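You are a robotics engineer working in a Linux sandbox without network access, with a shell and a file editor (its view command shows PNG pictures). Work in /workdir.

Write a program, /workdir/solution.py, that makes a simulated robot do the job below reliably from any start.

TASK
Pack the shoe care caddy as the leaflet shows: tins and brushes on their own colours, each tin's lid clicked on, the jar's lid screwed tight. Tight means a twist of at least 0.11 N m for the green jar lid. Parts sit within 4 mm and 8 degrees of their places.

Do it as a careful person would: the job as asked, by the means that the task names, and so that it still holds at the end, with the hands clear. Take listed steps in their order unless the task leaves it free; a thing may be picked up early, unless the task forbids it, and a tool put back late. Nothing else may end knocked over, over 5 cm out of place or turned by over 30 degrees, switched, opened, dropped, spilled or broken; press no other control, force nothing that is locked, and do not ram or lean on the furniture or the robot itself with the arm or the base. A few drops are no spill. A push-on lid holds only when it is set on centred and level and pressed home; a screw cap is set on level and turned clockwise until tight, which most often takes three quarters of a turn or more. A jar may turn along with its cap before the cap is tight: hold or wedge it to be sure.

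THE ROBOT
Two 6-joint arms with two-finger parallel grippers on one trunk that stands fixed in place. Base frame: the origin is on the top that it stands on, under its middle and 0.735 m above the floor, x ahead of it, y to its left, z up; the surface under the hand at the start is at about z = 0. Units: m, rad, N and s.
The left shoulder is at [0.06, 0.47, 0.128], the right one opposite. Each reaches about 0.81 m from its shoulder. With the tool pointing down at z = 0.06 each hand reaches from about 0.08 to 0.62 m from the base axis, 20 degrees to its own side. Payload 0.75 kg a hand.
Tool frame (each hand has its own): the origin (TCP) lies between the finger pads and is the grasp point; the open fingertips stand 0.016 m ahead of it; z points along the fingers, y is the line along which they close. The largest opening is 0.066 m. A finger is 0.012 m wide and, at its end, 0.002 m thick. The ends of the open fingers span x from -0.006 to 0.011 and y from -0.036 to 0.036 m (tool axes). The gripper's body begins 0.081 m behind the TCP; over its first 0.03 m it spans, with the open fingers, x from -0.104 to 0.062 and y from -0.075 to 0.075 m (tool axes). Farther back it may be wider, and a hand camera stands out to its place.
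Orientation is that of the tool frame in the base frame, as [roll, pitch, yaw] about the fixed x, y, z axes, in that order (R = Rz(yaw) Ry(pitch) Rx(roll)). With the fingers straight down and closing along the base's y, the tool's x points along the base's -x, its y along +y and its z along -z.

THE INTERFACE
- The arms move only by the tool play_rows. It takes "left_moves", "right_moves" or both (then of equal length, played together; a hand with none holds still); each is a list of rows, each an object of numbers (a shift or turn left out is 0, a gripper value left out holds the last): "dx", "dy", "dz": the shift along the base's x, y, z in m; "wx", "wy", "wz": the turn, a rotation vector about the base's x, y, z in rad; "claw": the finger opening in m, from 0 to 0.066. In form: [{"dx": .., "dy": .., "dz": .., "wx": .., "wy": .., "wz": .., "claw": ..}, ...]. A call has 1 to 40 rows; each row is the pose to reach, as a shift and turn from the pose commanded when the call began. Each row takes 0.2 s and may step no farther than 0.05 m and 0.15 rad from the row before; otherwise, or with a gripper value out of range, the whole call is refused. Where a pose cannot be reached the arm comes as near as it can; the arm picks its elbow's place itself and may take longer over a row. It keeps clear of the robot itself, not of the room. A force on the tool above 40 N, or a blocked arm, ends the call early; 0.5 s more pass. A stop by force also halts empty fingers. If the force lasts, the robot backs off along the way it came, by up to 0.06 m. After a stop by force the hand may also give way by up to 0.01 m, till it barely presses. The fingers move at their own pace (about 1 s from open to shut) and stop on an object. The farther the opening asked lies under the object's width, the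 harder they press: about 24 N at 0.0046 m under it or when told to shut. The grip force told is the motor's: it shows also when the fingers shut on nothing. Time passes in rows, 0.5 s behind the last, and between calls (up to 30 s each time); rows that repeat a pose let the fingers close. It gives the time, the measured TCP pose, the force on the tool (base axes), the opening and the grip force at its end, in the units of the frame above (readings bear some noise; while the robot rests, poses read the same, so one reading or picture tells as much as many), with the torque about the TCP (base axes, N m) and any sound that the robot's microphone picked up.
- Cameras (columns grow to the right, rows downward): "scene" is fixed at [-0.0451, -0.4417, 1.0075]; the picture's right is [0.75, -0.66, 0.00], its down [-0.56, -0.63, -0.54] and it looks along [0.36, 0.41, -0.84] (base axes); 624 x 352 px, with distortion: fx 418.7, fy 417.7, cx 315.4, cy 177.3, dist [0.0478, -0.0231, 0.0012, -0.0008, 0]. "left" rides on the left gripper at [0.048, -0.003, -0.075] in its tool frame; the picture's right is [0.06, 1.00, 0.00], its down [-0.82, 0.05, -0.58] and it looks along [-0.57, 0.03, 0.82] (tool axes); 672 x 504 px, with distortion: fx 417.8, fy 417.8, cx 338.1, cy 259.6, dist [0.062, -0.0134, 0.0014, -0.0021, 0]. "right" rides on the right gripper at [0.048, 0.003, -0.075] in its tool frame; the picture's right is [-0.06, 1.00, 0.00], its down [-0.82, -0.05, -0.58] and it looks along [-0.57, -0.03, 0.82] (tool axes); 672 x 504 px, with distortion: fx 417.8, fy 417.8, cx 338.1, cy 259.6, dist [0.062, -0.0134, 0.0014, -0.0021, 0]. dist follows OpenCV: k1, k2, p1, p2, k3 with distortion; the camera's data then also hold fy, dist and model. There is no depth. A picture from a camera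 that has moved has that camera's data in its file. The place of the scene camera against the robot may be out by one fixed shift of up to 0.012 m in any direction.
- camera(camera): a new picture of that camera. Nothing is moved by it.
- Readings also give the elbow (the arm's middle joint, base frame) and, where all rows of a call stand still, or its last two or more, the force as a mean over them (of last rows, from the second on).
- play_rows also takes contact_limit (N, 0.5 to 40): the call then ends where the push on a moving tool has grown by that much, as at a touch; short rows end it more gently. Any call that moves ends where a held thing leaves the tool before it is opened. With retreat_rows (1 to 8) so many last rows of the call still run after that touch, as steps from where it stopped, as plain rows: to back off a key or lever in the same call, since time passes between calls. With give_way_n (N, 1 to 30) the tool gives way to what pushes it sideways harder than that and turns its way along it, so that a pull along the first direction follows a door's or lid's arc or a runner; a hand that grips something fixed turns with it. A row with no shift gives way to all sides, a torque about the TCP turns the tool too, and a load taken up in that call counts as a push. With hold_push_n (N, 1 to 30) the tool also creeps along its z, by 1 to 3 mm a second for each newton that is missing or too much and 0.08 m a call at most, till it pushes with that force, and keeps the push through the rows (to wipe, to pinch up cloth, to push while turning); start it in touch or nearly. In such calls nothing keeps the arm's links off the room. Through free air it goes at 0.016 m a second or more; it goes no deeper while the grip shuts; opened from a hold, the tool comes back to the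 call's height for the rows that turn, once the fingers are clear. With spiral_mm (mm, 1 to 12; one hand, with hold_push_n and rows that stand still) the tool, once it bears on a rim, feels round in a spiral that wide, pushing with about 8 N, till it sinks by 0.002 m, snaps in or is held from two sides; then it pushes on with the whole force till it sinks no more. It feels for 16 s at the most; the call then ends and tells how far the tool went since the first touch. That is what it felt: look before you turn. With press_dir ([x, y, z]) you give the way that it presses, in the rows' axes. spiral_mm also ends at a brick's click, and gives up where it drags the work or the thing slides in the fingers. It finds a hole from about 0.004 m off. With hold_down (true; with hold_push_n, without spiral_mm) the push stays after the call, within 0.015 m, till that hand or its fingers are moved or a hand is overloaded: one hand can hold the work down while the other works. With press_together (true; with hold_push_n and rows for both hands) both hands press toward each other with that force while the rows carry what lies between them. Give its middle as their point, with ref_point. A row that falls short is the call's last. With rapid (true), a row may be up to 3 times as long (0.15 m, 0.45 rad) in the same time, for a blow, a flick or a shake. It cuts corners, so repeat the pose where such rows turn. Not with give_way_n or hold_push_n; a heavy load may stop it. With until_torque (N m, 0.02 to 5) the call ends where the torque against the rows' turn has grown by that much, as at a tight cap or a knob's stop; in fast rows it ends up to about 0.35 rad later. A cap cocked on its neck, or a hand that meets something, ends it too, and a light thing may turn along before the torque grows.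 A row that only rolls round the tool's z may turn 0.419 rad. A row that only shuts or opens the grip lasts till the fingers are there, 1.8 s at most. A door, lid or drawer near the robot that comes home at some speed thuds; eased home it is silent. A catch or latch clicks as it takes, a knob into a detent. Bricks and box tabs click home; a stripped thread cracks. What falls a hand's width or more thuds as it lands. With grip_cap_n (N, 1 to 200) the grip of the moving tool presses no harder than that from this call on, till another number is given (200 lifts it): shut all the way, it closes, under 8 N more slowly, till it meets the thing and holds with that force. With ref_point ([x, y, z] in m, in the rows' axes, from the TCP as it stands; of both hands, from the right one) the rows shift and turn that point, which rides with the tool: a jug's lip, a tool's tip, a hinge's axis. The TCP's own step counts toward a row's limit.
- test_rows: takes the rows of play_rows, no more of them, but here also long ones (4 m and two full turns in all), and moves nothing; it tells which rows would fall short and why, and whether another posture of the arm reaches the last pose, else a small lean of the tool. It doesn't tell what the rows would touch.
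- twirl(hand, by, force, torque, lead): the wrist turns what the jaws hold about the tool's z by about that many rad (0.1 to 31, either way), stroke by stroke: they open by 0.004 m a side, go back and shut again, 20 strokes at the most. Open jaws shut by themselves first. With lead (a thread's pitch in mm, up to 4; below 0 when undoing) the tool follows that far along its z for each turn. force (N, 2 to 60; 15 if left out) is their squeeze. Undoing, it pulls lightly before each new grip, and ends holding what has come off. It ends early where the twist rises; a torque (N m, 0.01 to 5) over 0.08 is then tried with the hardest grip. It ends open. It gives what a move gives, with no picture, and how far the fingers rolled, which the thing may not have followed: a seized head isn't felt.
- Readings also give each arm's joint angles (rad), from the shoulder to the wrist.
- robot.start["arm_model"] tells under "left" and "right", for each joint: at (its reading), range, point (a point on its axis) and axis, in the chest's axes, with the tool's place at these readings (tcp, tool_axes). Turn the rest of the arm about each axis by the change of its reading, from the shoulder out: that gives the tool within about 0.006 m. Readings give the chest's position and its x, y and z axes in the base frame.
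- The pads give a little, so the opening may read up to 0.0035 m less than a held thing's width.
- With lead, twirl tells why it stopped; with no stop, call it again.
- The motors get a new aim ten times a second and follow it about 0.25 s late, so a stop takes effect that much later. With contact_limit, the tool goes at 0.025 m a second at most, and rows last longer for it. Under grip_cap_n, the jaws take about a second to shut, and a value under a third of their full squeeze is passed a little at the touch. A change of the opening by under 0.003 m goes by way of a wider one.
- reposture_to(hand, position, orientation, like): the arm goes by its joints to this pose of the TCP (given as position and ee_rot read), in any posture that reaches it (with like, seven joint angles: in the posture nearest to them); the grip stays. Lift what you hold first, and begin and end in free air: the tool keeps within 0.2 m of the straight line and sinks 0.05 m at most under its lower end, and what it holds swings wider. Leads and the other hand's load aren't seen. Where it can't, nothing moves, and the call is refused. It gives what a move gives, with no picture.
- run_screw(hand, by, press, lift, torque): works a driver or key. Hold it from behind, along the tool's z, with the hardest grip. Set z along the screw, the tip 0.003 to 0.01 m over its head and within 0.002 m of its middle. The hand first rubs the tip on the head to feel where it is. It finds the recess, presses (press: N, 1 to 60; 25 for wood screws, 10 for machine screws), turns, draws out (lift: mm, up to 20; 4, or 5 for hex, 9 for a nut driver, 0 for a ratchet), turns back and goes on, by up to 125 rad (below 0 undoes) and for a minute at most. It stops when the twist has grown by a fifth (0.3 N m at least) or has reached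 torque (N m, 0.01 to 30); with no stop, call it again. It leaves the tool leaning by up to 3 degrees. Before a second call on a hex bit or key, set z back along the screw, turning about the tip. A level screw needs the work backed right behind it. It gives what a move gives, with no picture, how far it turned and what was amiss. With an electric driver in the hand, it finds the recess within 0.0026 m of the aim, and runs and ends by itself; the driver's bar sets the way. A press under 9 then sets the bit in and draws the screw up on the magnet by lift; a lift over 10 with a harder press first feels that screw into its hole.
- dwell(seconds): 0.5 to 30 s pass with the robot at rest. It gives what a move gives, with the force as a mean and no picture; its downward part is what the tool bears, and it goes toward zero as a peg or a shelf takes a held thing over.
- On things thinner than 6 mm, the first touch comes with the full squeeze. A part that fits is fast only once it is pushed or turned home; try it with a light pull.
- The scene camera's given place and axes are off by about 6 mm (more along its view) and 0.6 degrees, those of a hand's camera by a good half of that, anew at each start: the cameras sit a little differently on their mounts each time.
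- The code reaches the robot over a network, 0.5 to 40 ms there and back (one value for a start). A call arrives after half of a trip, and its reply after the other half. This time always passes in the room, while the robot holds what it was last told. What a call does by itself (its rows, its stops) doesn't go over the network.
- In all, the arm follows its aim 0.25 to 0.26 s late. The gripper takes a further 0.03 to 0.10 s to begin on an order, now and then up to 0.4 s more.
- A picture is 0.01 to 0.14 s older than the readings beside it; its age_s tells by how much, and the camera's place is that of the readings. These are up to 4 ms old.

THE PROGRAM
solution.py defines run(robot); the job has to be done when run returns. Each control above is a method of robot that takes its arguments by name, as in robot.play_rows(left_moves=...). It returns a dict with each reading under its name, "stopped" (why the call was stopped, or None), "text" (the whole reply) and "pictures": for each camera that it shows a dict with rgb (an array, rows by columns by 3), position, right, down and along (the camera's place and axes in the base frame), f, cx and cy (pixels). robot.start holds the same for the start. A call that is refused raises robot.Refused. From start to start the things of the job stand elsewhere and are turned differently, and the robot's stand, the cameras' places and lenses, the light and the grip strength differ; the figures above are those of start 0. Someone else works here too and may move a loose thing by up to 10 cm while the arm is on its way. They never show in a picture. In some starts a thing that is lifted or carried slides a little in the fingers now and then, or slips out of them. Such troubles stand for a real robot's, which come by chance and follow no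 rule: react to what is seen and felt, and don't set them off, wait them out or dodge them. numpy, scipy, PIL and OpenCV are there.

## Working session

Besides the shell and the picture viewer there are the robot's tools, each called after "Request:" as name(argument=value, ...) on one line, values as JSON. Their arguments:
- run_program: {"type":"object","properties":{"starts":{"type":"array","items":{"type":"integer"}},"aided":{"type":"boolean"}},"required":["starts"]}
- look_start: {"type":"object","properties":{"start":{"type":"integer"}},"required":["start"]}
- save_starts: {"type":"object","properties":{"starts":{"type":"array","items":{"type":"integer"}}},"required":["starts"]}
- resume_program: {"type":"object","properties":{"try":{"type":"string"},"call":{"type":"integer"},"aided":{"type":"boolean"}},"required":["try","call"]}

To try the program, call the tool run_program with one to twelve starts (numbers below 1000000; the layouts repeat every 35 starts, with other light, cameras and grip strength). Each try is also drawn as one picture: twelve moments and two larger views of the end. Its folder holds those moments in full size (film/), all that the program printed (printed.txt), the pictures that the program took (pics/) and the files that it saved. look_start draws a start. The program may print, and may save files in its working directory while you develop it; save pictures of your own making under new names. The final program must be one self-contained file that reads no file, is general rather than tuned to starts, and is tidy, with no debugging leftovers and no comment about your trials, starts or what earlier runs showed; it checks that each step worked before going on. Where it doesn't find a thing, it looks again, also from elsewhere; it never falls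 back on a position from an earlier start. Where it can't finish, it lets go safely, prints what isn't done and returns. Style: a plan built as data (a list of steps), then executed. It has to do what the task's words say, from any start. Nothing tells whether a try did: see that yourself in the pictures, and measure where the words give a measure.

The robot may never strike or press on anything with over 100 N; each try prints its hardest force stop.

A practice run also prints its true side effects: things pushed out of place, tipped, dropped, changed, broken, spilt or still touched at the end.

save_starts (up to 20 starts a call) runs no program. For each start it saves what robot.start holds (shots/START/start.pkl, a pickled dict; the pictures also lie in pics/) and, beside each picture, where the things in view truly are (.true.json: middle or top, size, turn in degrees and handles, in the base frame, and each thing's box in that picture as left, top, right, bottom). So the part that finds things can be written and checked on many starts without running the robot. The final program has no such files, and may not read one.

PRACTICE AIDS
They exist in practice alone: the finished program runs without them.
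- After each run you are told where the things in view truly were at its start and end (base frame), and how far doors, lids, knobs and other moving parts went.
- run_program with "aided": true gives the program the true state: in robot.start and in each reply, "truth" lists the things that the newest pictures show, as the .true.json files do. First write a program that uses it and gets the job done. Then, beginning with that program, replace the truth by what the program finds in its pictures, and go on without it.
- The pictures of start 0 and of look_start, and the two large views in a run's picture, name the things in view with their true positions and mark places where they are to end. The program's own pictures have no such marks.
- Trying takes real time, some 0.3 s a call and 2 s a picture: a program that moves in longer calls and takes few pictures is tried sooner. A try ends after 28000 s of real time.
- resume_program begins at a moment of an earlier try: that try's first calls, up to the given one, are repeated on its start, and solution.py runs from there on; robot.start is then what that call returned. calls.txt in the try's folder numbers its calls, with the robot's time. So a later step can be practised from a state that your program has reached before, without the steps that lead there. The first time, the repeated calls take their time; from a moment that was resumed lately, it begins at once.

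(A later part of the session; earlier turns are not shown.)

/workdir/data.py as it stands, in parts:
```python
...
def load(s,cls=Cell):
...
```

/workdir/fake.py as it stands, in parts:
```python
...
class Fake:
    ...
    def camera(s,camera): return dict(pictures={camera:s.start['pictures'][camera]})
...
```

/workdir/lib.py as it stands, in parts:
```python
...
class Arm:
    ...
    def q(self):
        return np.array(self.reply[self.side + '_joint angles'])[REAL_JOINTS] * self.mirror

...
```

```bash
cd /workdir && f(){ grep -v "^left_\|^right_\|^chest\|^right j\|^left j" runs/016_start$1/notes.txt | cut -c1-170; }; f 2 | tail -n +121; echo; f 5 | grep -v "refit\|held p" | tail -n +19; echo; f 8 | grep -v "refit\|held p" | tail -n +19; grep -n "heard" runs/016_start*/notes.txt | cut -c1-60; python3 - <<'E'
import pickle
for s in(0,2,5,8):
  f=open(f'/workdir/runs/016_start{s}/log.pkl','rb'); i=0
  while 1:
    try: n,kw,r=pickle.load(f)
    except EOFError: break
    i+=1
    if r.get('heard'): print(s,i,r['heard'])
E
```

```text
 188   486     held p43 jar lid cad 0.97 sh 0.74 od 2.92 move [ 0.   0.1 -0.2 26.9  1.7 -0.9] err [-0.2  0.5 -0.3] tilt 2/1
 188   486   lower 15.00 miss [ -1.   -2.4 -13.7 -34.   -4.1   0. ] tool [-1.1 -2.1  1.1]
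 190   489     held p44 jar lid cad 0.97 sh 0.81 od 2.91 move [ 0.1  0.1  0.  22.1 -3.9  2.3] err [ 0.3 -0.3 -1. ] tilt 1/1
 190   489   lower 15.00 miss [ -0.6  -0.5 -14.  -19.6   5.9   0. ] tool [-0.5 -0.5  1. ]
 192   493     held p45 jar lid cad 0.92 sh 0.76 od 2.90 move [-0.   0.  -0.   7.8 -0.3  0.2] err [ 0.  -0.5 -1. ] tilt 0/3
 192   493   lower 4.00 miss [ 1.8  0.8 -6.  -0.8 -0.6  0. ] tool [ 1.8  0.7 -2. ]
 194   495     held p46 jar lid cad 0.93 sh 0.87 od 2.92 move [ 0.1  0.5  0.1 27.1 -6.5  0.1] err [-0.3  0.1 -0.7] tilt 1/1
 194   495   down [  3.1   0.1  -2.3 -19.6   5.3   0. ]
 196   497     held p47 jar lid cad 0.92 sh 0.91 od 2.93 move [ 0.   0.1  0.  10.2 -3.3  0.7] err [-0.4 -0.1 -0.8] tilt 1/1
 196   497   down [  3.2   0.4  -2.2 -20.    7.8   0. ]
 199   502     refit p48 jar lid cad 0.95 sh 0.94 od 2.90 move [ 0.4  0.1  0.3 -1.4  3.7  6.4] err [-0.  -0.  -0.5] tilt 1/0
 199   502 DONE place jar lid
 202   512     refit p49 jar lid cad 0.95 sh 0.75 od 2.70 move [  0.2  -0.   -1.1 -13.1   3.1   3.4] err [ 0.3  0.  -1.6] tilt 0/0
 204   518 at grip [-0.4  0.6  0.1  5.4 -3.4  2.3]
 205   595 twirl t: 595.4
fingers rolled: 9.111
strokes: 6 {'right_ft_force', 'left_opening', 'right_position', 'chest position', 'left_mean force', 'left_elbow', 'right_mean force', 'fingers rolled', 'truth', 'chest a
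 206   624   STOPPED the arm has no room for the strokes
 206   624 twirl t: 624.4
fingers rolled: 0.052
strokes: 3
stopped: the arm has no room for the strokes {'right_ft_force', 'left_opening', 'right_position', 'chest position', 'truth', 'left_elbow', 'fingers rolled', 'chest axes',
 208   628     refit p50 jar lid cad 0.92 sh 0.29 od 0.74 move [ -0.   -0.8   0.1   2.5   2.6 -15.7] err [ -3.8   7.2 -34.5] tilt 0/7
 208   628 TROUBLE jar lid jar lid is not where it was

  50   138 yellow lid [-30.8 489.3   0.3] err [0.2 0.3 0.3] tilt 0/0
  50   138 LEG red tin left 0.42 from [199.4 450.3  -0. ] z [  -0.1   -0.2 -100. ] to home
  55   172 at grip [-0.2  0.1  0.5 -2.3 -4.4 -3.3]
  56   173 closed 48.30 50.00 29.10
  60   187   lower 15.00 miss [  2.5  -0.6 -12.6  -1.3  -5.5   0. ] tool [ 1.7 -0.2  2.9]
  62   191   lower 15.00 miss [ -1.2   2.1 -17.2   6.5   1.3   0. ] tool [-1.1  1.9 -2.2]
  64   194   lower 4.00 miss [ 0.4 -0.6 -5.  -1.1 -3.1  0. ] tool [ 0.3 -0.6 -1. ]
  66   197   down [ 0.6 -0.5  0.3 -4.6  3.2  0. ]
  69   201 DONE place red tin
  69   201 LEG red lid left 1.07 from [-144.   390.2    7.6] z [   0.1    0.2 -100. ] to home
  73   216 at grip [ 0.4  0.4  0.1 -0.2  2.9  2.9]
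  74   217 closed 52.50 53.60 29.00
  78   232   lower 13.00 miss [ -0.5  -0.3 -10.6   7.   -9.    0. ] tool [-0.8 -0.4 -0.4]
  80   236   lower 2.00 miss [ 0.6 -0.1 -1.2 -1.   8.8  0. ] tool [ 0.7 -0.   0.7]
  82   238   down [ 0.4  0.1 -0.2  9.3 -1.   0. ]
  85   242 DONE place red lid
  90   260 at grip [-0.3 -1.5  0.6 -4.4 -0.5 -1.8]
  91   263 press 8 t: 263.0
  92   266 press 14 t: 265.9
  93   269 press 20 t: 268.8
  94   272 press 26 t: 271.8
  95   274   STOPPED stopped in row 9 (left hand): the force on the tool passed its limit at 40 N (the readings are from after the stop); the commanded pose is now the me
  95   274 press 32 t: 274.0
stops so far: 1, the hardest at 40 N
stopped in row 9 (left hand): the force on the tool passed its limit at 40 N (the readings are from after the stop); the commanded pose is now the measured one {'right_po
  97   277 lid at [-59.2 114.8  37.9]
  97   277 DONE click red lid
  97   277 LEG jar left 0.68 from [  3.9 349.    8.1] z [-34.1  36.6 -86.6] to home
 102   295 at grip [-1.3  0.2 -1.5  0.5  2.3 -0. ]
 103   297 closed 43.00 44.00 29.20
 108   316   lower 15.00 miss [  1.4   0.1 -12.9 -57.6 -14.8  -0.6] tool [ 1.2 -1.7  2.1]
 110   320   lower 15.00 miss [  0.8   0.8 -13.6  -3.5   1.8  -0.7] tool [0.7 0.7 1.2]
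 112   324   lower 4.00 miss [-0.4  2.  -4.5 30.   9.4 -6. ] tool [ 0.1  0.1 -0.5]
 114   326   down [ 0.1  6.8  0.1 66.7  0.6 -2.9]
 117   330 DONE place jar
 117   330 LEG jar lid left 1.26 from [ 87.5 339.7   8.1] z [-45.1  21.5 -86.6] to home
 121   344 at grip [-0.6 -0.9  0.1  0.2  3.6 -4.7]
 122   345 closed 39.50 41.00 28.50
 126   359   lower 15.00 miss [  1.6  -2.4 -15.3 -87.   -3.5   0. ] tool [ 1.1 -0.5  0.1]
 128   363   lower 15.00 miss [ -0.7   0.2 -16.7 -21.9   9.5   0. ] tool [-0.6  0.2 -1.6]
 130   366   lower 4.00 miss [-0.5  0.6 -9.8 -1.7 11.5  0. ] tool [-0.4  0.5 -5.7]
 132   370   lower 4.00 miss [  0.4   0.4  -9.6 -13.3   9.5   0. ] tool [ 0.4  0.5 -5.4]
 134   374   lower 4.00 miss [  1.1   0.7  -9.1 -12.3   9.6   0. ] tool [ 1.2  0.9 -5.1]
 136   377   lower 4.00 miss [  1.1  -0.7  -9.1 -14.1   1.5   0. ] tool [ 1.1 -0.6 -5.2]
 138   381   lower 4.00 miss [-0.3  0.1 -8.8  0.5 -0.5  0. ] tool [-0.3  0.1 -4.9]
 140   384   lower 4.00 miss [-1.2 -1.5 -7.4 -1.9  0.5  0. ] tool [-1.2 -1.5 -3.5]
 142   387   down [-0.6 -2.6 -1.9  2.4  7.6  0. ]
 144   389   down [-0.4 -2.1 -1.5  7.  12.9  0. ]
 147   393 DONE place jar lid
 153   413 at grip [-0.1 -0.6  0.5  0.4  3.3 -7.3]
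 154   493 twirl t: 493.1
stops so far: 1, the hardest at 40 N
fingers rolled: 9.582
strokes: 5 {'right_position', 'left_elbow', 'left_mean force', 'left_moment', 'right_opening', 'left_ft_force', 'right_joint angles', 'right_mean force', 'right_ft_force'
 155   523   STOPPED the grip shut on nothing
 155   523 twirl t: 522.9
stops so far: 1, the hardest at 40 N
fingers rolled: 0.0
strokes: 0
stopped: the grip shut on nothing {'right_position', 'left_elbow', 'left_mean force', 'left_moment', 'right_opening', 'left_ft_force', 'right_joint angles', 'right_mean f
 157   526 TROUBLE jar lid jar lid is not where it was

  50   140 yellow lid [-58.9 222.    8. ] err [0.1 0.  0. ] tilt 0/0
  50   140 LEG red tin left 0.42 from [ 53.1 401.4   8. ] z [  -0.1   -0.1 -100. ] to home
  55   174 at grip [ 0.2 -0.9  1.6  2.9 -5.2 -2.4]
  56   175 closed 48.20 50.00 28.40
  60   188   lower 15.00 miss [ -0.1   0.1 -16.6   3.    1.1   0. ] tool [-0.4  0.3 -1. ]
  62   192   lower 4.00 miss [-0.1 -0.4 -3.7 -5.9  8.4  0. ] tool [ 0.1 -0.3  0.3]
  64   194   down [-0.4  0.1  0.2 -2.8  8.   0. ]
  67   200 DONE place red tin
  67   200 LEG red lid left 0.99 from [-154.3  102.2    6.9] z [ 26.4  -0.2 -96.4] to home
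  71   213 at grip [ 0.1  0.2 -0.  -1.5  2.1 -0.2]
  72   214 closed 53.10 53.60 28.50
  76   228   lower 13.00 miss [  2.3  -0.  -11.7   0.1 -12.8   0. ] tool [ 1.9 -1.3  1.6]
  78   232   lower 2.00 miss [  0.3  -0.   -1.5 -67.3   0.4   0. ] tool [0.3 0.2 0.4]
  80   234   down [  0.7  -0.1  -0.2 -13.8   6.7   0. ]
  83   238 DONE place red lid
  87   249 at grip [-1.4  1.2 -0.3  0.7  1.7  0.9]
  88   252 press 8 t: 251.6
  89   255 press 14 t: 254.6
  90   258 press 20 t: 257.5
  91   260 press 26 t: 260.5
  92   264 press 32 t: 263.6
  94   267 lid at [-59.9 115.5  37.7]
  94   267 DONE click red lid
  94   267 LEG jar left 0.24 from [ 98.5 217.5  12.8] z [ 11.1 -21.3 -97.1] to home
  98   278 at grip [-1.4  0.9 -0.6 -1.7 -0.4 -0.8]
  99   280 closed 43.20 44.00 28.70
 103   293   lower 15.00 miss [  2.7  -0.2  -7.6 -32.3  -6.7   7.1] tool [ 1.9 -2.3  2.7]
 105   297   lower 15.00 miss [  0.4  -0.2 -14.2  -9.  -13.6  -0.5] tool [0.2 0.2 0.6]
 107   301   lower 4.00 miss [ 0.9  1.4 -5.6 11.8 -0.9  4.5] tool [ 0.5  1.  -1.4]
 109   303   down [  1.8   0.3   0.3   7.1 -19.6 -15.6]
 112   308 DONE place jar
 112   308 LEG jar lid left 0.67 from [170.3 336.6   8.2] z [-11.1   6.  -99.2] to home
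 116   322 at grip [ 0.9  0.3  1.5 -0.1 -3.4 -0.4]
 117   323 closed 39.90 41.00 29.00
 121   337   lower 15.00 miss [ -0.7  -2.4 -10.1 -25.7  11.6   0. ] tool [-1.2 -3.2  4.7]
 123   341   lower 15.00 miss [  0.7  -0.1 -14.8  -0.3  -0.6   0. ] tool [ 0.7 -0.   0.3]
 125   344   lower 4.00 miss [ 0.   0.4 -3.7  4.2  0.6  0. ] tool [0.  0.3 0.3]
 127   346   down [  0.7   1.2  -2.2 -15.7   8.3   0. ]
 129   348   down [  0.8   1.2  -2.3 -16.    8.1   0. ]
 132   353 DONE place jar lid
 138   373 at grip [ 1.   0.   0.   3.6  2.2 -3.9]
 139   452 twirl t: 451.9
fingers rolled: 3.246
strokes: 5 {'right_position', 'chest position', 'right_opening', 'right_ft_force', 'stopped', 'right_moment', 'chest axes', 'fingers rolled', 'strokes', 'left_moment', 'r
 140   509   STOPPED the arm has no room for the strokes
 140   509 twirl t: 509.2
fingers rolled: 0.052
strokes: 3
stopped: the arm has no room for the strokes {'right_position', 'chest position', 'right_opening', 'right_ft_force', 'stopped', 'right_moment', 'chest axes', 'fingers rol
 142   512 TROUBLE jar lid jar lid is not where it was
runs/016_start0/notes.txt:64:heard: snap {'right_position', 
runs/016_start2/notes.txt:66:heard: snap {'right_ft_force', 
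0 89 snap
2 89 snap
5 83 snap
8 81 snap
```

```bash
cd /workdir && cat vw.py tn.py t_daub.py; python3 vw.py 016:2 13 14 28 29 41 44; tail -1 runs/016_start2/calls.txt | cut -c1-100
```

```text
from lib import *
import pickle,sys,glob
from tools import sheet
np.set_printoptions(linewidth=200,suppress=True,precision=1)
def loadall(p):
    f=open(p,'rb'); out=[]
    while True:
        try: out.append(pickle.load(f))
        except (EOFError,pickle.UnpicklingError): return out
def views(key):
    return {d['n']:d for d in loadall('/workdir/runs/%s_start%s/views.pkl'%tuple(key.split(':')))}
def mk(d,colours=False):
    V=View.__new__(View); V.rgb=cv2.imdecode(np.frombuffer(d['png'],np.uint8),1); V.size=np.array(V.rgb.shape[1::-1]); V.focus,V.centre,V.eye=d['focus'],d['centre'],d['eye']
    V.free=np.unpackbits(d['free'])[:V.size.prod()].reshape(V.rgb.shape[:2]).astype(bool); V.d=d
    if colours:
        V.read_colours(d['gain'])
        for S in (TABLE,WALLS,LEAFLET,CADDY): V.expect(S,np.eye(4))
    return V
def zoom(V,shape,frame,out=420,draw=True,others=(),margin=14):
    px=V.project(carry(frame,shape.corners))[0]; lo,hi=px.min(0).clip(0,V.size),px.max(0).clip(0,V.size); c=(lo+hi)/2; k=out/((hi-lo).max()+2*margin)
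    M=np.array([[-k,0,out/2+k*c[0]],[0,-k,out/2+k*c[1]]]); im=cv2.warpAffine(np.ascontiguousarray(V.rgb[...,::-1]),M,(out,out),flags=cv2.INTER_CUBIC)
    im=(255*(im/255.)**.75).astype(np.uint8)
    if draw:
        for u in V.contour(shape,frame,others)[1]: cv2.circle(im,tuple(np.rint((M@np.r_[u,1])*8).astype(int).tolist()),8,(0,255,0),-1,cv2.LINE_AA,3)
    return im
if __name__=='__main__':
    D=views(sys.argv[1]); o=dict(a.split('=') for a in sys.argv[2:] if '=' in a); ns=[int(a) for a in sys.argv[2:] if '=' not in a]; by={t.name:t for t in parts_list()}
    sheet([zoom(mk(D[n]),by[D[n]['name']].shape,D[n]['frame'],int(o.get('out',420)),int(o.get('draw',1))) for n in ns],'v/a.png',int(o.get('cols',4)),labels=ns)
from vw import *
def tune(make,x0,sig,groups,reaches=(10,7,5,4,3,3,2,2),posesig=spread(.003,.05),verbose=True):
    """make(x)->Shape; groups: list of [views, frame, others]; optimises shape dims and poses on signed distances"""
    x=np.array(x0,float); sig=np.broadcast_to(sig,x.shape); frames=[g[1] for g in groups]; tot=[np.zeros(6) for g in groups]; n=len(x)
    for reach in reaches:
        S=make(x); Ss=[make(x+.2*np.eye(n)[i]*sig[i]) for i in range(n)]; N=n+6*len(groups); A=[];b=[];W=[]
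        for gi,(vs,_,oth) in enumerate(groups):
            F=frames[gi]; piv=carry(F,S.middle[None])[0]
            for V in vs:
                pts,px,nr,ln=V.contour(S,F,oth)
                if len(pts)<5: continue
                g=V.nearest_edges(px,nr,reach); J=np.zeros((len(pts),N)); sl=V.slopes(pts,nr,piv); J[:,n+6*gi:n+6*gi+6]=sl
                for i,S2 in enumerate(Ss):
                    p2,px2,nr2,_=V.contour(S2,F,oth); j=(cdist(pts,p2)+.003*(1-np.abs(nr@nr2.T))).argmin(1)
                    d=((px2[j]-px)*nr2[j]).sum(1)*np.sign((nr2[j]*nr).sum(1)); ok=(size(p2[j]-pts)<.003)&(np.abs((nr2[j]*nr).sum(1))>.97); J[:,i]=np.where(ok,d,0)/(.2*sig[i])
                f=np.isfinite(g); A.append(J[f]); b.append(g[f]); W.append(np.minimum(ln[f]/8,1))
        A=np.vstack(A); b=np.concatenate(b); W=np.concatenate(W); P=np.zeros((N,N)); P[:n,:n]=np.diag(sig**-2.)
        for gi in range(len(groups)): P[n+6*gi:n+6*gi+6,n+6*gi:n+6*gi+6]=np.linalg.inv(groups[gi][3] if len(groups[gi])>3 else posesig if np.ndim(posesig)==2 else posesig[gi])
        t=np.r_[x-x0,np.concatenate(tot)]; st=np.zeros(N)
        for sc in reach*np.array([.6,.3,.2]):
            w=W/(sc**2+(b-A@st)**2); H=A.T@(A*w[:,None])/3+P; st=np.linalg.solve(H,A.T@(w*b)/3-P@t)
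        x=x+st[:n]
        for gi in range(len(groups)): s6=st[n+6*gi:n+6*gi+6]; frames[gi]=turned(frames[gi],s6,carry(frames[gi],S.middle[None])[0]); tot[gi]=tot[gi]+s6
    if verbose: print('x',x.round(2).tolist(),'\nsd',np.sqrt(np.diag(np.linalg.inv(H))[:n]).round(2).tolist(),'rms',np.median(np.abs(b-A@st)).round(2))
    return x,frames
from tn import *
D=views('012:3')
def make(x):
    d0,z1,z2,d2,z3,d3,z4,d4,d5,c=x
    return Shape(Part('beech',disc(0,d0-2*c),disc(c,d0),disc(z1+1,d0)),Part('beech',disc(z1,d0),disc(z2,d2),disc(z3,d2)),Part('bristle',disc(z3,d3),disc(z4,d4),disc(104,d5)))
ns=[7,23,28,29,8,24,30,36]; G=[]; PS=[]
for n in ns:
    d=D[n]; lev=d['tag']=='refit'; G.append([[mk(d)],laid_flat(DAUBER,d['frame']) if lev else d['frame'],[(CADDY,pose(-.0005*Z))]]); PS.append(LEVEL if lev else spread(.003,.04))
x,Fs=tune(make,[13,70,78,22.8,85.5,21,102,25,8,.6],[.2,2,2,1,1,1,1,1,3,.4],G,(10,7,5,4,3,3,3),PS); S=make(x)
sheet([zoom(g[0][0],S,F,400,True,g[2]) for g,F in zip(G,Fs)],'v/a.png',4,labels=ns)
208 627.5 s camera
```

View /workdir/v/a.png

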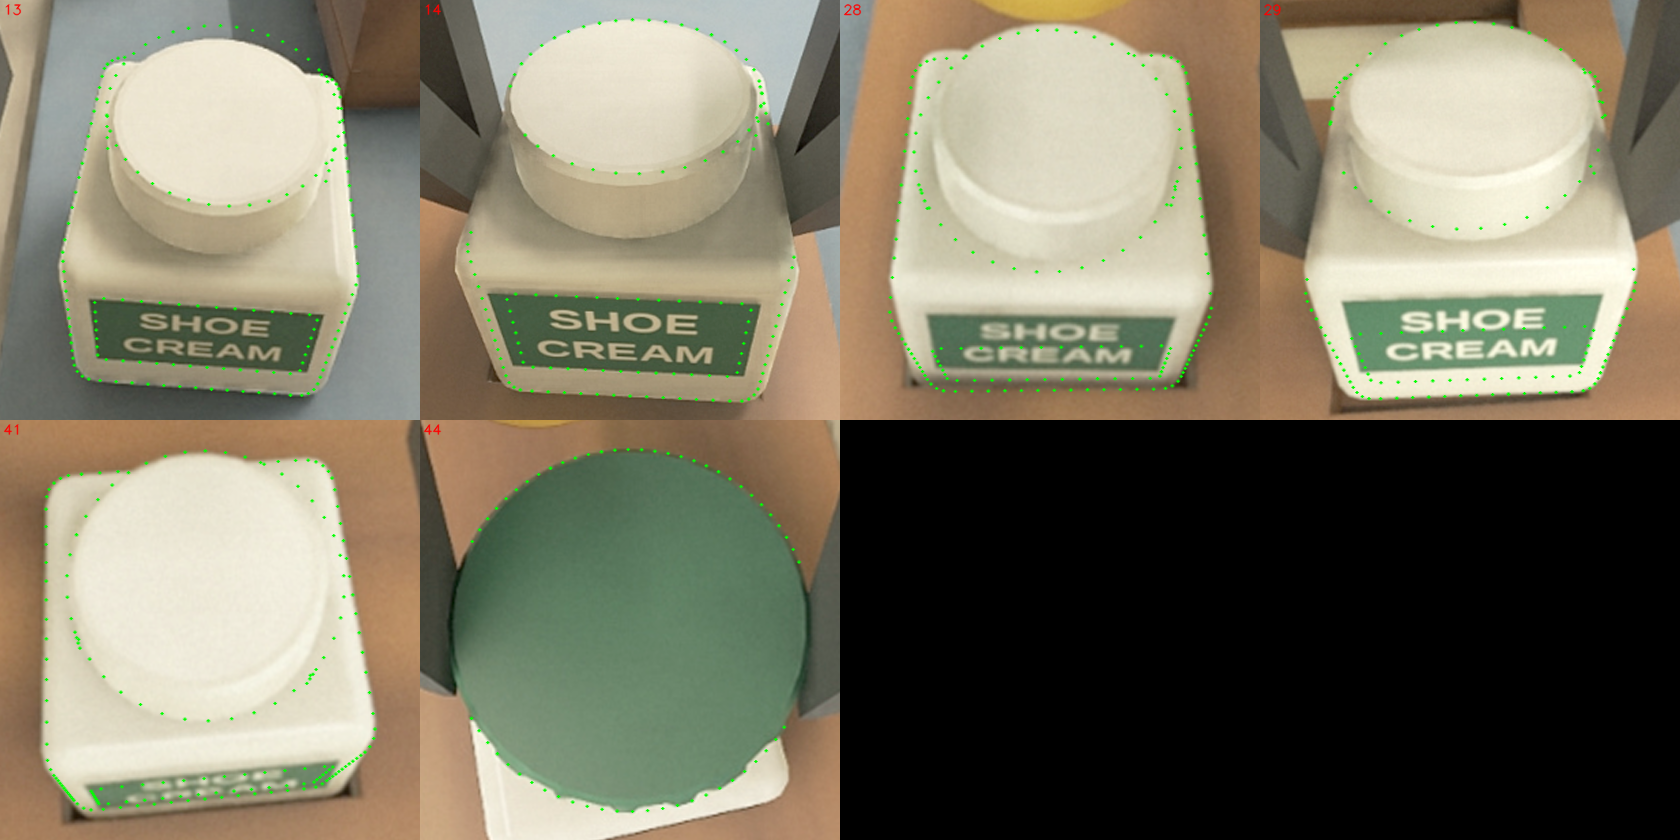

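```bash
cd /workdir && python3 - <<'E'
import pickle,numpy as np
np.set_printoptions(linewidth=200,suppress=True,precision=3)
for s in(2,5,8):
  f=open(f'/workdir/runs/016_start{s}/log.pkl','rb'); L=[]
  while 1:
    try: L.append(pickle.load(f))
    except EOFError: break
  for i,(n,kw,r) in enumerate(L):
    if n=='twirl' or (i+1<len(L) and L[i+1][0]=='twirl'):
        print(s,i+1,n,[l for l in r['text'].split('\n') if not l.startswith(('left','chest','right_el'))])
E
```

```text
2 204 play_rows ['t: 518.2', 'right_position: [0.2957, -0.0732, 0.0868]', 'right_ee_rot: [3.079, 0.033, -1.929]', 'right_ft_force: [-1.6, -2.8, -2.4]', 'right_moment: [0.32, -0.15, 0.02]', 'right_opening: 0.0486', 'right_grip_force: 0.1', 'right_joint angles: [1.005, 0.405, 0.0, 1.485, 0.072, 1.234, -0.232]', "right joints allow a turn about the tool's z of: [3.142, -2.793]"]
2 205 twirl ['t: 595.4', 'right_position: [0.2968, -0.0711, 0.0651]', 'right_ee_rot: [-3.052, -0.024, 1.038]', 'right_ft_force: [1.5, 2.3, 3.9]', 'right_mean force: [1.36, 2.85, 4.31]', 'right_moment: [-0.27, 0.15, 0.05]', 'right_opening: 0.066', 'right_grip_force: 0.1', 'right_joint angles: [0.997, 0.436, 0.0, 1.513, 0.098, 1.173, 3.061]', 'fingers rolled: 9.111', 'strokes: 6']
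2 206 twirl ['t: 624.4', 'right_position: [0.2955, -0.0731, 0.0676]', 'right_ee_rot: [-3.044, -0.009, 1.04]', 'right_ft_force: [-2.1, 1.2, -0.3]', 'right_moment: [0.19, -0.21, 0.09]', 'right_opening: 0.052', 'right_grip_force: 18.0', 'right_joint angles: [0.993, 0.436, 0.0, 1.504, 0.105, 1.199, 3.054]', 'fingers rolled: 0.052', 'strokes: 3', 'stopped: the arm has no room for the strokes']
5 153 play_rows ['t: 413.2', 'right_position: [0.3056, -0.1284, 0.0811]', 'right_ee_rot: [-3.053, -0.03, -1.459]', 'right_ft_force: [-2.3, -3.4, -3.3]', 'right_moment: [0.2, -0.23, 0.03]', 'right_opening: 0.049', 'right_grip_force: 0.1', 'right_joint angles: [0.99, 0.276, 0.0, 1.709, -0.098, 1.126, -0.654]', "right joints allow a turn about the tool's z of: [3.665, -2.269]", 'stops so far: 1, the hardest at 40 N']
5 154 twirl ['t: 493.1', 'right_position: [0.3092, -0.1243, 0.0701]', 'right_ee_rot: [3.065, -0.032, 1.103]', 'right_ft_force: [0.1, 0.0, -0.9]', 'right_mean force: [-0.78, 0.68, -1.25]', 'right_moment: [0.07, 0.06, -0.02]', 'right_opening: 0.0661', 'right_grip_force: 0.0', 'right_joint angles: [0.981, 0.302, 0.0, 1.709, -0.08, 1.091, 3.054]', 'stops so far: 1, the hardest at 40 N', 'fingers rolled: 9.582', 'strokes: 5']
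5 155 twirl ['t: 522.9', 'right_position: [0.3115, -0.1181, 0.0743]', 'right_ee_rot: [-3.053, 0.054, -1.951]', 'right_ft_force: [1.0, 3.1, 5.0]', 'right_mean force: [1.09, 2.38, 5.21]', 'right_moment: [-0.17, 0.2, -0.06]', 'right_opening: 0.0392', 'right_grip_force: 17.7', 'right_joint angles: [0.984, 0.298, 0.0, 1.7, -0.086, 1.075, -0.166]', 'stops so far: 1, the hardest at 40 N', 'fingers rolled: 0.0', 'strokes: 0', 'stopped: the grip shut on nothing']
8 138 play_rows ['t: 373.0', 'right_position: [0.2967, -0.0735, 0.0852]', 'right_ee_rot: [3.124, 0.108, -1.596]', 'right_ft_force: [-0.8, -1.8, -3.5]', 'right_moment: [0.17, -0.15, 0.01]', 'right_opening: 0.0488', 'right_grip_force: 0.0', 'right_joint angles: [1.002, 0.367, 0.0, 1.553, 0.077, 1.14, -0.576]', "right joints allow a turn about the tool's z of: [3.491, -2.443]"]
8 139 twirl ['t: 451.9', 'right_position: [0.2998, -0.0686, 0.0536]', 'right_ee_rot: [-3.056, -0.084, 1.03]', 'right_ft_force: [-1.8, -2.8, 1.5]', 'right_mean force: [-1.57, -1.28, 2.19]', 'right_moment: [0.23, -0.13, -0.03]', 'right_opening: 0.066', 'right_grip_force: 0.1', 'right_joint angles: [0.995, 0.426, 0.0, 1.573, 0.099, 1.063, 3.058]', 'fingers rolled: 3.246', 'strokes: 5']
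8 140 twirl ['t: 509.2', 'right_position: [0.2988, -0.064, 0.0506]', 'right_ee_rot: [-3.044, -0.063, 1.033]', 'right_ft_force: [-1.8, -1.1, 2.2]', 'right_moment: [0.06, -0.18, 0.24]', 'right_opening: 0.0518', 'right_grip_force: 16.3', 'right_joint angles: [0.997, 0.454, 0.0, 1.538, 0.113, 1.093, 3.053]', 'fingers rolled: 0.052', 'strokes: 3', 'stopped: the arm has no room for the strokes']
```

```bash
cd /workdir && python3 - <<'E'
import pickle,numpy as np
log=pickle.load(open('runs/011_start2/log.pkl','rb'))
for d in log[:5]: print([k for k in d if not k.startswith(('left','right','chest'))], list(d.get('pictures',{})))
print(log[0]['arm_model']['right']['range'])
E
sed -n 200,208p runs/016_start2/calls.txt
cat > solution.py <<'E'
import numpy as np
from scipy.spatial.transform import Rotation
def run(robot):
    S={'r':robot.start}
    def show(tag):
        r=S['r']; q=r['right_joint angles']; T={t['name']:t for t in r.get('truth') or []}
        z=Rotation.from_euler('xyz',r['right_ee_rot']).as_matrix()[:,2]
        print(tag,'t%.0f'%r['t'],'q6 %.3f'%q[6],'mz %.3f'%(np.array(r['right_moment'])@z),'F',r['right_ft_force'],'p',r['right_position'],'op',r['right_opening'],r['right_grip_force'],r.get('heard'),(r['stopped'] or '')[:90] if 'stopped' in r else '',
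              [(np.round(np.array(T[n]['centre'])*1e3,1).tolist(),T[n].get('turn'),T[n].get('tilt')) for n in('green jar lid','shoe cream jar') if n in T],flush=True)
    def roll(a,step=.14,rest=2,**kw):
        z=Rotation.from_euler('xyz',S['r']['right_ee_rot']).as_matrix()[:,2]; n=int(np.ceil(abs(a)/step))
        rows=[dict(zip(('wx','wy','wz'),map(float,z*a*min(i+1,n)/n))) for i in range(n+rest)]
        S['r']=robot.play_rows(right_moves=rows,**kw)
    def claw(o,**kw): S['r']=robot.play_rows(right_moves=[{'claw':o}]*2,**kw)
    def look(): S['r']=dict(S['r'],truth=robot.camera(camera='right').get('truth'))
    look(); show('start'); print([t for t in S['r']['truth'] if 'jar' in t['name']])
    for stroke in range(3):
        while S['r']['right_joint angles'][6]>-2.6:
            roll(max(-2.8,-2.8-S['r']['right_joint angles'][6])); show('back')
        claw(0.0,grip_cap_n=10); look(); show('grip')
        high=0
        for i in range(14):
            roll(.4,rest=0); 
            if i%3==2: look()
            show('turn'); r=S['r']; z=Rotation.from_euler('xyz',r['right_ee_rot']).as_matrix()[:,2]
            high+=abs(np.array(r['right_moment'])@z)>.15
            if high>=3: break
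        claw(.05); look(); show('open')
        if high>=3: break
E
```

```text
['stopped', 'text', 't', 'truth', 'arm_model', 'pictures', 'call', 'kw'] ['scene', 'right', 'left']
['stopped', 'text', 't', 'truth', 'pictures', 'call', 'kw'] []
['stopped', 'text', 't', 'truth', 'pictures', 'call', 'kw'] []
['stopped', 'text', 't', 'truth', 'pictures', 'call', 'kw'] []
['stopped', 'text', 'taken', 'truth', 'pictures', 'call', 'kw', 'readings'] ['left']
[[-3.05433, 3.05433], [-1.81514, 1.22173], [0.0, 0.0], [0.03491, 3.10669], [-3.05433, 3.05433], [-1.8326, 2.19911], [-3.05433, 3.05433]]
200 507.5 s play_rows
201 511.9 s play_rows
202 511.9 s camera
203 514.7 s play_rows
204 518.2 s play_rows
205 595.4 s twirl
206 624.4 s twirl
207 627.5 s play_rows
208 627.5 s camera
```

Request:
resume_program(try="runs/016_start2", call=204, aided=true)

```text
start 2: the program ran to its end; ended at 606 s after 72 calls; force stops 0; side effects: none; picture: runs/017_start2/film.png
truly, at the start (base frame, m): red wax tin middle [0.383, 0.374, 0.019], turned 98.0 degrees; blue wax tin middle [0.498, 0.442, 0.019], turned 156.0 degrees; yellow wax tin middle [0.195, 0.508, 0.011], turned 39.0 degrees; shoe cream jar middle [0.489, 0.242, 0.033], turned 173.0 degrees; black travel brush middle [0.199, -0.358, 0.024], turned 42.0 degrees; beige travel brush middle [0.318, -0.329, 0.025], turned -96.0 degrees; dauber brush middle [0.511, 0.149, 0.06], turned -81.0 degrees; dauber brush middle [0.501, -0.032, 0.06], turned -107.0 degrees; pocket horn middle [0.449, -0.299, 0.072], turned -90.0 degrees; suede eraser middle [0.408, -0.387, 0.037], turned -144.0 degrees; proofing stick middle [0.159, -0.191, 0.013], turned -90.0 degrees; red wax lid middle [0.203, 0.112,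 0.012], turned 108.0 degrees; blue wax lid middle [0.416, 0.464, 0.013], turned 112.0 degrees; yellow wax lid middle [0.202, 0.419, 0.012], turned 124.0 degrees; green jar lid middle [0.55, 0.317, 0.007], turned 171.0 degrees; drying block middle [0.452, -0.243, 0.023], turned -90.0 degrees
truly, at the end (base frame, m): red wax tin middle [0.298, 0.157, 0.033], turned 121.0 degrees; blue wax tin middle [0.498, 0.442, 0.019], turned 156.0 degrees; yellow wax tin middle [0.195, 0.508, 0.011], turned 39.0 degrees; shoe cream jar middle [0.3, -0.073, 0.047], turned -90.0 degrees; black travel brush middle [0.199, -0.358, 0.024], turned 42.0 degrees; beige travel brush middle [0.318, -0.329, 0.025], turned -96.0 degrees; dauber brush middle [0.511, 0.149, 0.06], turned -81.0 degrees; dauber brush middle [0.501, -0.032, 0.06], turned -107.0 degrees; pocket horn middle [0.449, -0.299, 0.072], turned -90.0 degrees; suede eraser middle [0.408, -0.387, 0.037], turned -144.0 degrees; proofing stick middle [0.159, -0.191, 0.013], turned -90.0 degrees; red wax lid middle [0.298, 0.158, 0.042], turned 17.0 degrees; blue wax lid middle [0.416, 0.464, 0.013], turned 112.0 degrees; yellow wax lid middle [0.202, 0.419, 0.012], turned 124.0 degrees; green jar lid middle [0.3, -0.073, 0.069], turned 115.0 degrees; shoe care caddy middle [0.358, 0.042, 0.031], turned -90.0 degrees
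 None  [([300.0, -73.0, 69.0], None, 0), ([300.0, -73.0, 47.0], None, 0)]
turn t590 q6 -2.347 mz -0.010 F [-6.0, -11.1, -2.4] p [0.2947, -0.073, 0.0989] op 0.0 1.2 None  [([300.0, -73.0, 69.0], None, 0), ([300.0, -73.0, 47.0], None, 0)]
turn t591 q6 -1.948 mz -0.005 F [-5.9, -12.0, -1.6] p [0.2948, -0.0731, 0.099] op 0.0 1.0 None  [([300.0, -73.0, 69.0], None, 0), ([300.0, -73.0, 47.0], None, 0)]
turn t592 q6 -1.545 mz 0.006 F [-5.0, -9.3, -1.1] p [0.2946, -0.073, 0.0988] op 0.0 1.1 None  [([300.0, -73.0, 69.0], None, 0), ([300.0, -73.0, 47.0], None, 0)]
turn t593 q6 -1.140 mz 0.027 F [-6.8, -12.3, -2.2] p [0.2946, -0.0735, 0.0991] op 0.0 1.3 None  [([300.0, -73.0, 69.0], None, 0), ([300.0, -73.0, 47.0], None, 0)]
turn t594 q6 -0.740 mz -0.018 F [-6.5, -13.0, -2.9] p [0.2944, -0.0737, 0.0991] op 0.0 1.0 None  [([300.0, -73.0, 69.0], None, 0), ([300.0, -73.0, 47.0], None, 0)]
turn t595 q6 -0.335 mz -0.005 F [-3.3, -6.8, 0.6] p [0.2943, -0.0735, 0.0988] op 0.0 1.0 None  [([300.0, -73.0, 69.0], None, 0), ([300.0, -73.0, 47.0], None, 0)]
turn t597 q6 0.065 mz -0.026 F [-5.1, -11.0, -0.4] p [0.2947, -0.0736, 0.0991] op 0.0 0.6 None  [([300.0, -73.0, 69.0], None, 0), ([300.0, -73.0, 47.0], None, 0)]
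turn t598 q6 0.468 mz -0.038 F [-2.2, -4.2, 1.0] p [0.2941, -0.0734, 0.0987] op 0.0 0.8 None  [([300.0, -73.0, 69.0], None, 0), ([300.0, -73.0, 47.0], None, 0)]
turn t599 q6 0.867 mz 0.035 F [-6.8, -15.4, -2.1] p [0.2946, -0.0737, 0.099] op 0.0 0.8 None  [([300.0, -73.0, 69.0], None, 0), ([300.0, -73.0, 47.0], None, 0)]
turn t600 q6 1.272 mz -0.030 F [-0.9, -3.5, 0.9] p [0.2951, -0.0737, 0.099] op 0.0 1.5 None  [([300.0, -73.0, 69.0], None, 0), ([300.0, -73.0, 47.0], None, 0)]
turn t601 q6 1.676 mz -0.025 F [-3.8, -7.8, 0.0] p [0.2941, -0.0732, 0.0987] op 0.0 1.2 None  [([300.0, -73.0, 69.0], None, 0), ([300.0, -73.0, 47.0], None, 0)]
turn t602 q6 2.073 mz -0.012 F [-7.0, -15.7, -3.3] p [0.2944, -0.073, 0.0983] op 0.0 0.7 None  [([300.0, -73.0, 69.0], None, 0), ([300.0, -73.0, 47.0], None, 0)]
turn t603 q6 2.477 mz 0.002 F [-4.2, -8.0, -0.3] p [0.2944, -0.0728, 0.0984] op 0.0 1.3 None  [([300.0, -73.0, 69.0], None, 0), ([300.0, -73.0, 47.0], None, 0)]
turn t605 q6 2.883 mz -0.004 F [-3.9, -9.3, -1.7] p [0.295, -0.073, 0.0985] op 0.0 1.1 None  [([300.0, -73.0, 69.0], None, 0), ([300.0, -73.0, 47.0], None, 0)]
open t606 q6 2.883 mz -0.008 F [0.4, 0.6, 2.7] p [0.295, -0.0723, 0.0983] op 0.0503 0.1 None  [([300.0, -73.0, 69.0], None, 0), ([300.0, -73.0, 47.0], None, 0)]
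```

```bash
cd /workdir; cut -c1-260 runs/017_start2/printed.txt | sed 's/None//g; s/\.0\b//g' | head -45
```

```text
start t518 q6 -0.232 mz -0.032 F [-1, -2, -2.6] p [0.2958, -0.0731, 0.0871] op 0.0486 0.1   [([299, -72, 72], , 0), ([299, -72, 47], , 0)]
[{'name': 'shoe cream jar', 'centre': [0.299, -0.072, 0.047], 'size': [0.044, 0.044, 0.049], 'yaw': -90, 'tilt': 0, 'foot_top_z': [0.022, 0.071]}, {'name': 'green jar lid', 'centre': [0.299, -0.072, 0.072], 'size': [0.041, 0.041, 0.014], 'yaw': 70, 'tilt':
back t523 q6 -2.803 mz 0.033 F [-4, -6.8, 0] p [0.2968, -0.0738, 0.095] op 0.0486 0.1   [([299, -72, 72], , 0), ([299, -72, 47], , 0)]
grip t524 q6 -2.808 mz 0.045 F [-4, -5.6, 1.5] p [0.2967, -0.0735, 0.0951] op 0.0401 8.7   [([299, -72, 72], , 0), ([299, -72, 47], , 0)]
turn t526 q6 -2.412 mz -0.013 F [-6.8, -12.5, -0.7] p [0.2959, -0.0736, 0.095] op 0.0398 9.3   [([299, -72, 72], , 1), ([299, -73, 47], , 1)]
turn t527 q6 -2.009 mz -0.042 F [-6.8, -9.3, -0.9] p [0.296, -0.0731, 0.095] op 0.0398 9.5   [([299, -72, 72], , 1), ([299, -72, 47], , 1)]
turn t528 q6 -1.607 mz -0.006 F [-6.4, -8.8, 0.1] p [0.2967, -0.0728, 0.0951] op 0.0398 8.2   [([300, -72, 72], , 2), ([299, -72, 47], , 2)]
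turn t529 q6 -1.203 mz -0.022 F [-7.7, -12.5, -0.8] p [0.2974, -0.0735, 0.0949] op 0.0398 8.9   [([300, -72, 72], , 2), ([300, -73, 47], , 2)]
turn t530 q6 -0.798 mz -0.021 F [-2.1, -3.5, 0.4] p [0.2971, -0.0735, 0.0945] op 0.0398 9   [([300, -72, 72], , 1), ([300, -73, 47], , 1)]
turn t531 q6 -0.398 mz -0.020 F [-2.1, -3, 1.6] p [0.2961, -0.0735, 0.0944] op 0.0398 8   [([299, -72, 71], , 1), ([299, -73, 47], , 1)]
turn t532 q6 0.007 mz -0.022 F [-8.5, -12.4, 0.1] p [0.2952, -0.0732, 0.0939] op 0.0398 8.7   [([299, -72, 71], , 1), ([299, -73, 47], , 1)]
turn t534 q6 0.412 mz -0.082 F [-5.7, -8.7, -0.5] p [0.2949, -0.0725, 0.0938] op 0.0398 9   [([298, -72, 71], , 2), ([299, -72, 47], , 2)]
turn t535 q6 0.820 mz -0.072 F [3.2, 6.3, 3] p [0.294, -0.0716, 0.0948] op 0.0313 3.8  stopped in row 3 (right hand): the held thing left the tool; the commanded pose is now the [([299, -75, 71], , 2), ([299, -74, 47], , 2)]
turn t536 q6 1.210 mz -0.075 F [-2.7, -2.2, 1.5] p [0.2927, -0.0697, 0.0964] op 0.0214 5.5   [([298, -78, 72], , 5), ([298, -75, 48], , 5)]
turn t538 q6 1.614 mz -0.095 F [2.7, 6.6, 5.2] p [0.2949, -0.0704, 0.0977] op 0.0197 7.9   [([297, -79, 73], , 7), ([298, -76, 50], , 7)]
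turn t539 q6 2.019 mz -0.040 F [4.1, 5.5, 5.9] p [0.2954, -0.0706, 0.0984] op 0.0197 8.1   [([294, -78, 73], , 8), ([296, -76, 51], , 8)]
turn t540 q6 2.423 mz -0.007 F [2.9, 3.6, 5.4] p [0.2963, -0.0712, 0.0987] op 0.015 8.7   [([289, -74, 73], , 12), ([294, -74, 51], , 12)]
turn t542 q6 2.824 mz -0.062 F [0.6, -4.5, 3.6] p [0.2997, -0.0747, 0.0989] op 0.0116 7   [([292, -73, 72], , 10), ([295, -73, 50], , 10)]
open t544 q6 2.827 mz -0.021 F [-1.8, -3.6, 0.2] p [0.2963, -0.0723, 0.0992] op 0.0496 0.1   [([300, -73, 69], , 0), ([300, -73, 47], , 0)]
back t548 q6 0.033 mz 0.057 F [-4.7, -9.1, -0.5] p [0.2946, -0.073, 0.0985] op 0.0496 0.1   [([300, -73, 69], , 0), ([300, -73, 47], , 0)]
back t553 q6 -2.770 mz 0.029 F [-8.3, -12.4, -3.1] p [0.2938, -0.0735, 0.0987] op 0.0496 0.1   [([300, -73, 69], , 0), ([300, -73, 47], , 0)]
grip t557 q6 -2.775 mz -0.006 F [-2.8, -6.2, -0.6] p [0.294, -0.0734, 0.0987] op 0 4.9   [([300, -73, 69], , 0), ([300, -73, 47], , 0)]
turn t558 q6 -2.379 mz -0.019 F [-4.7, -10, -1.7] p [0.2939, -0.0735, 0.0987] op 0 5   [([300, -73, 69], , 0), ([300, -73, 47], , 0)]
turn t560 q6 -1.977 mz -0.055 F [-7.7, -13.6, -2.7] p [0.294, -0.0738, 0.0991] op 0 4.8   [([300, -73, 69], , 0), ([300, -73, 47], , 0)]
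turn t561 q6 -1.573 mz -0.000 F [-5.7, -11.2, -1.3] p [0.2944, -0.0742, 0.0991] op 0 4.5   [([300, -73, 69], , 0), ([300, -73, 47], , 0)]
turn t562 q6 -1.169 mz -0.021 F [-2.6, -4, 0.7] p [0.2943, -0.0741, 0.0993] op 0 4.6   [([300, -73, 69], , 0), ([300, -73, 47], , 0)]
turn t563 q6 -0.768 mz -0.022 F [-2.5, -4.3, 1.8] p [0.2944, -0.0735, 0.0992] op 0 4.9   [([300, -73, 69], , 0), ([300, -73, 47], , 0)]
turn t564 q6 -0.363 mz -0.030 F [-7.1, -14, -1.9] p [0.2945, -0.0737, 0.0993] op 0 4.3   [([300, -73, 69], , 0), ([300, -73, 47], , 0)]
turn t566 q6 0.038 mz -0.026 F [-4.7, -9.2, -0.9] p [0.2948, -0.0735, 0.0993] op 0 4.6   [([300, -73, 69], , 0), ([300, -73, 47], , 0)]
turn t567 q6 0.447 mz -0.056 F [-1.3, -2.7, 1.8] p [0.2949, -0.0734, 0.0993] op 0 4.5   [([300, -73, 69], , 0), ([300, -73, 47], , 0)]
turn t568 q6 0.846 mz -0.010 F [-2.6, -3.5, 1.4] p [0.2949, -0.0733, 0.0992] op 0 4.8   [([300, -73, 69], , 0), ([300, -73, 47], , 0)]
turn t569 q6 1.250 mz -0.001 F [-3.4, -5.7, 1.3] p [0.2942, -0.073, 0.0992] op 0 4.2   [([300, -73, 69], , 0), ([300, -73, 47], , 0)]
turn t570 q6 1.649 mz 0.016 F [-4.5, -8.1, -1] p [0.294, -0.0731, 0.0992] op 0 4.4   [([300, -73, 69], , 0), ([300, -73, 47], , 0)]
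turn t571 q6 2.054 mz -0.029 F [-6.6, -13.8, -2.4] p [0.2949, -0.073, 0.0986] op 0 4.4   [([300, -73, 69], , 0), ([300, -73, 47], , 0)]
turn t572 q6 2.456 mz 0.020 F [-2.5, -5.2, 0.5] p [0.2951, -0.0722, 0.0988] op 0 4.9   [([300, -73, 69], , 0), ([300, -73, 47], , 0)]
turn t573 q6 2.855 mz -0.016 F [-4.9, -9.5, -0.8] p [0.2946, -0.073, 0.0986] op 0 4.6   [([300, -73, 69], , 0), ([300, -73, 47], , 0)]
open t575 q6 2.861 mz -0.024 F [-0.5, 0.3, 2.1] p [0.2946, -0.0729, 0.0984] op 0.0503 0   [([300, -73, 69], , 0), ([300, -73, 47], , 0)]
back t580 q6 0.061 mz -0.012 F [-6.1, -12, -1] p [0.2942, -0.0735, 0.0984] op 0.0503 0.1   [([300, -73, 69], , 0), ([300, -73, 47], , 0)]
back t585 q6 -2.737 mz -0.006 F [-6.8, -13, -1.8] p [0.2942, -0.0732, 0.0988] op 0.0503 0   [([300, -73, 69], , 0), ([300, -73, 47], , 0)]
grip t588 q6 -2.745 mz -0.013 F [-2.4, -6.3, 1] p [0.2944, -0.0726, 0.0988] op 0 0.8   [([300, -73, 69], , 0), ([300, -73, 47], , 0)]
turn t590 q6 -2.347 mz -0.010 F [-6, -11.1, -2.4] p [0.2947, -0.073, 0.0989] op 0 1.2   [([300, -73, 69], , 0), ([300, -73, 47], , 0)]
turn t591 q6 -1.948 mz -0.005 F [-5.9, -12, -1.6] p [0.2948, -0.0731, 0.099] op 0 1   [([300, -73, 69], , 0), ([300, -73, 47], , 0)]
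turn t592 q6 -1.545 mz 0.006 F [-5, -9.3, -1.1] p [0.2946, -0.073, 0.0988] op 0 1.1   [([300, -73, 69], , 0), ([300, -73, 47], , 0)]
turn t593 q6 -1.140 mz 0.027 F [-6.8, -12.3, -2.2] p [0.2946, -0.0735, 0.0991] op 0 1.3   [([300, -73, 69], , 0), ([300, -73, 47], , 0)]
turn t594 q6 -0.740 mz -0.018 F [-6.5, -13, -2.9] p [0.2944, -0.0737, 0.0991] op 0 1   [([300, -73, 69], , 0), ([300, -73, 47], , 0)]
```

```bash
cd /workdir && cat > solution.py <<'E'
import numpy as np
from scipy.spatial.transform import Rotation
def run(robot):
    S={'r':robot.start,'z':robot.start['right_position'][2]}
    def mz():
        r=S['r']; return np.array(r['right_moment'])@Rotation.from_euler('xyz',r['right_ee_rot']).as_matrix()[:,2]
    def show(tag):
        r=S['r']; q=r['right_joint angles']; T={t['name']:t for t in r.get('truth') or []}
        print(tag,'q6 %.3f'%q[6],'mz %.3f'%mz(),'z',r['right_position'][2],'op',r['right_opening'],r['right_grip_force'],r.get('heard') or '',(r['stopped'] or '')[:90] if 'stopped' in r else '',
              *['%s %d/%d'%(np.rint(np.array(T[n]['centre'])*1e3).astype(int),T[n].get('yaw'),T[n].get('tilt')) for n in('green jar lid','shoe cream jar') if n in T],flush=True)
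    def roll(a,step=.14,rest=2,**kw):
        z=Rotation.from_euler('xyz',S['r']['right_ee_rot']).as_matrix()[:,2]; n=max(1,int(np.ceil(abs(a)/step))); e=S['z']-S['r']['right_position'][2]
        rows=[dict(zip(('wx','wy','wz'),map(float,z*a*min(i+1,n)/n)),dz=float(.7*e*(abs(e)>.001))) for i in range(n+rest)]
        S['r']=robot.play_rows(right_moves=rows,**kw)
    def claw(o,**kw): S['r']=robot.play_rows(right_moves=[{'claw':o}]*2,**kw)
    def look(): S['r']=dict(S['r'],truth=robot.camera(camera='right').get('truth'))
    high=0
    for stroke in range(3):
        while stroke and S['r']['right_joint angles'][6]>-2.6:
            roll(max(-1.5,-2.8-S['r']['right_joint angles'][6]))
        show('back'); claw(0.0,grip_cap_n=14); look(); show('grip')
        while S['r']['right_joint angles'][6]<2.75 and high<6:
            a=.8 if stroke==0 or stroke==1 and S['r']['right_joint angles'][6]<1.4 else .15; a=min(a,2.9-S['r']['right_joint angles'][6])
            S['z']-=a*.0005*(high==0); roll(a,rest=0); show('turn'); high+=abs(mz())>.12
        claw(.05); look(); show('open')
        if high>=6: break
E
```

```text
(no output)
```

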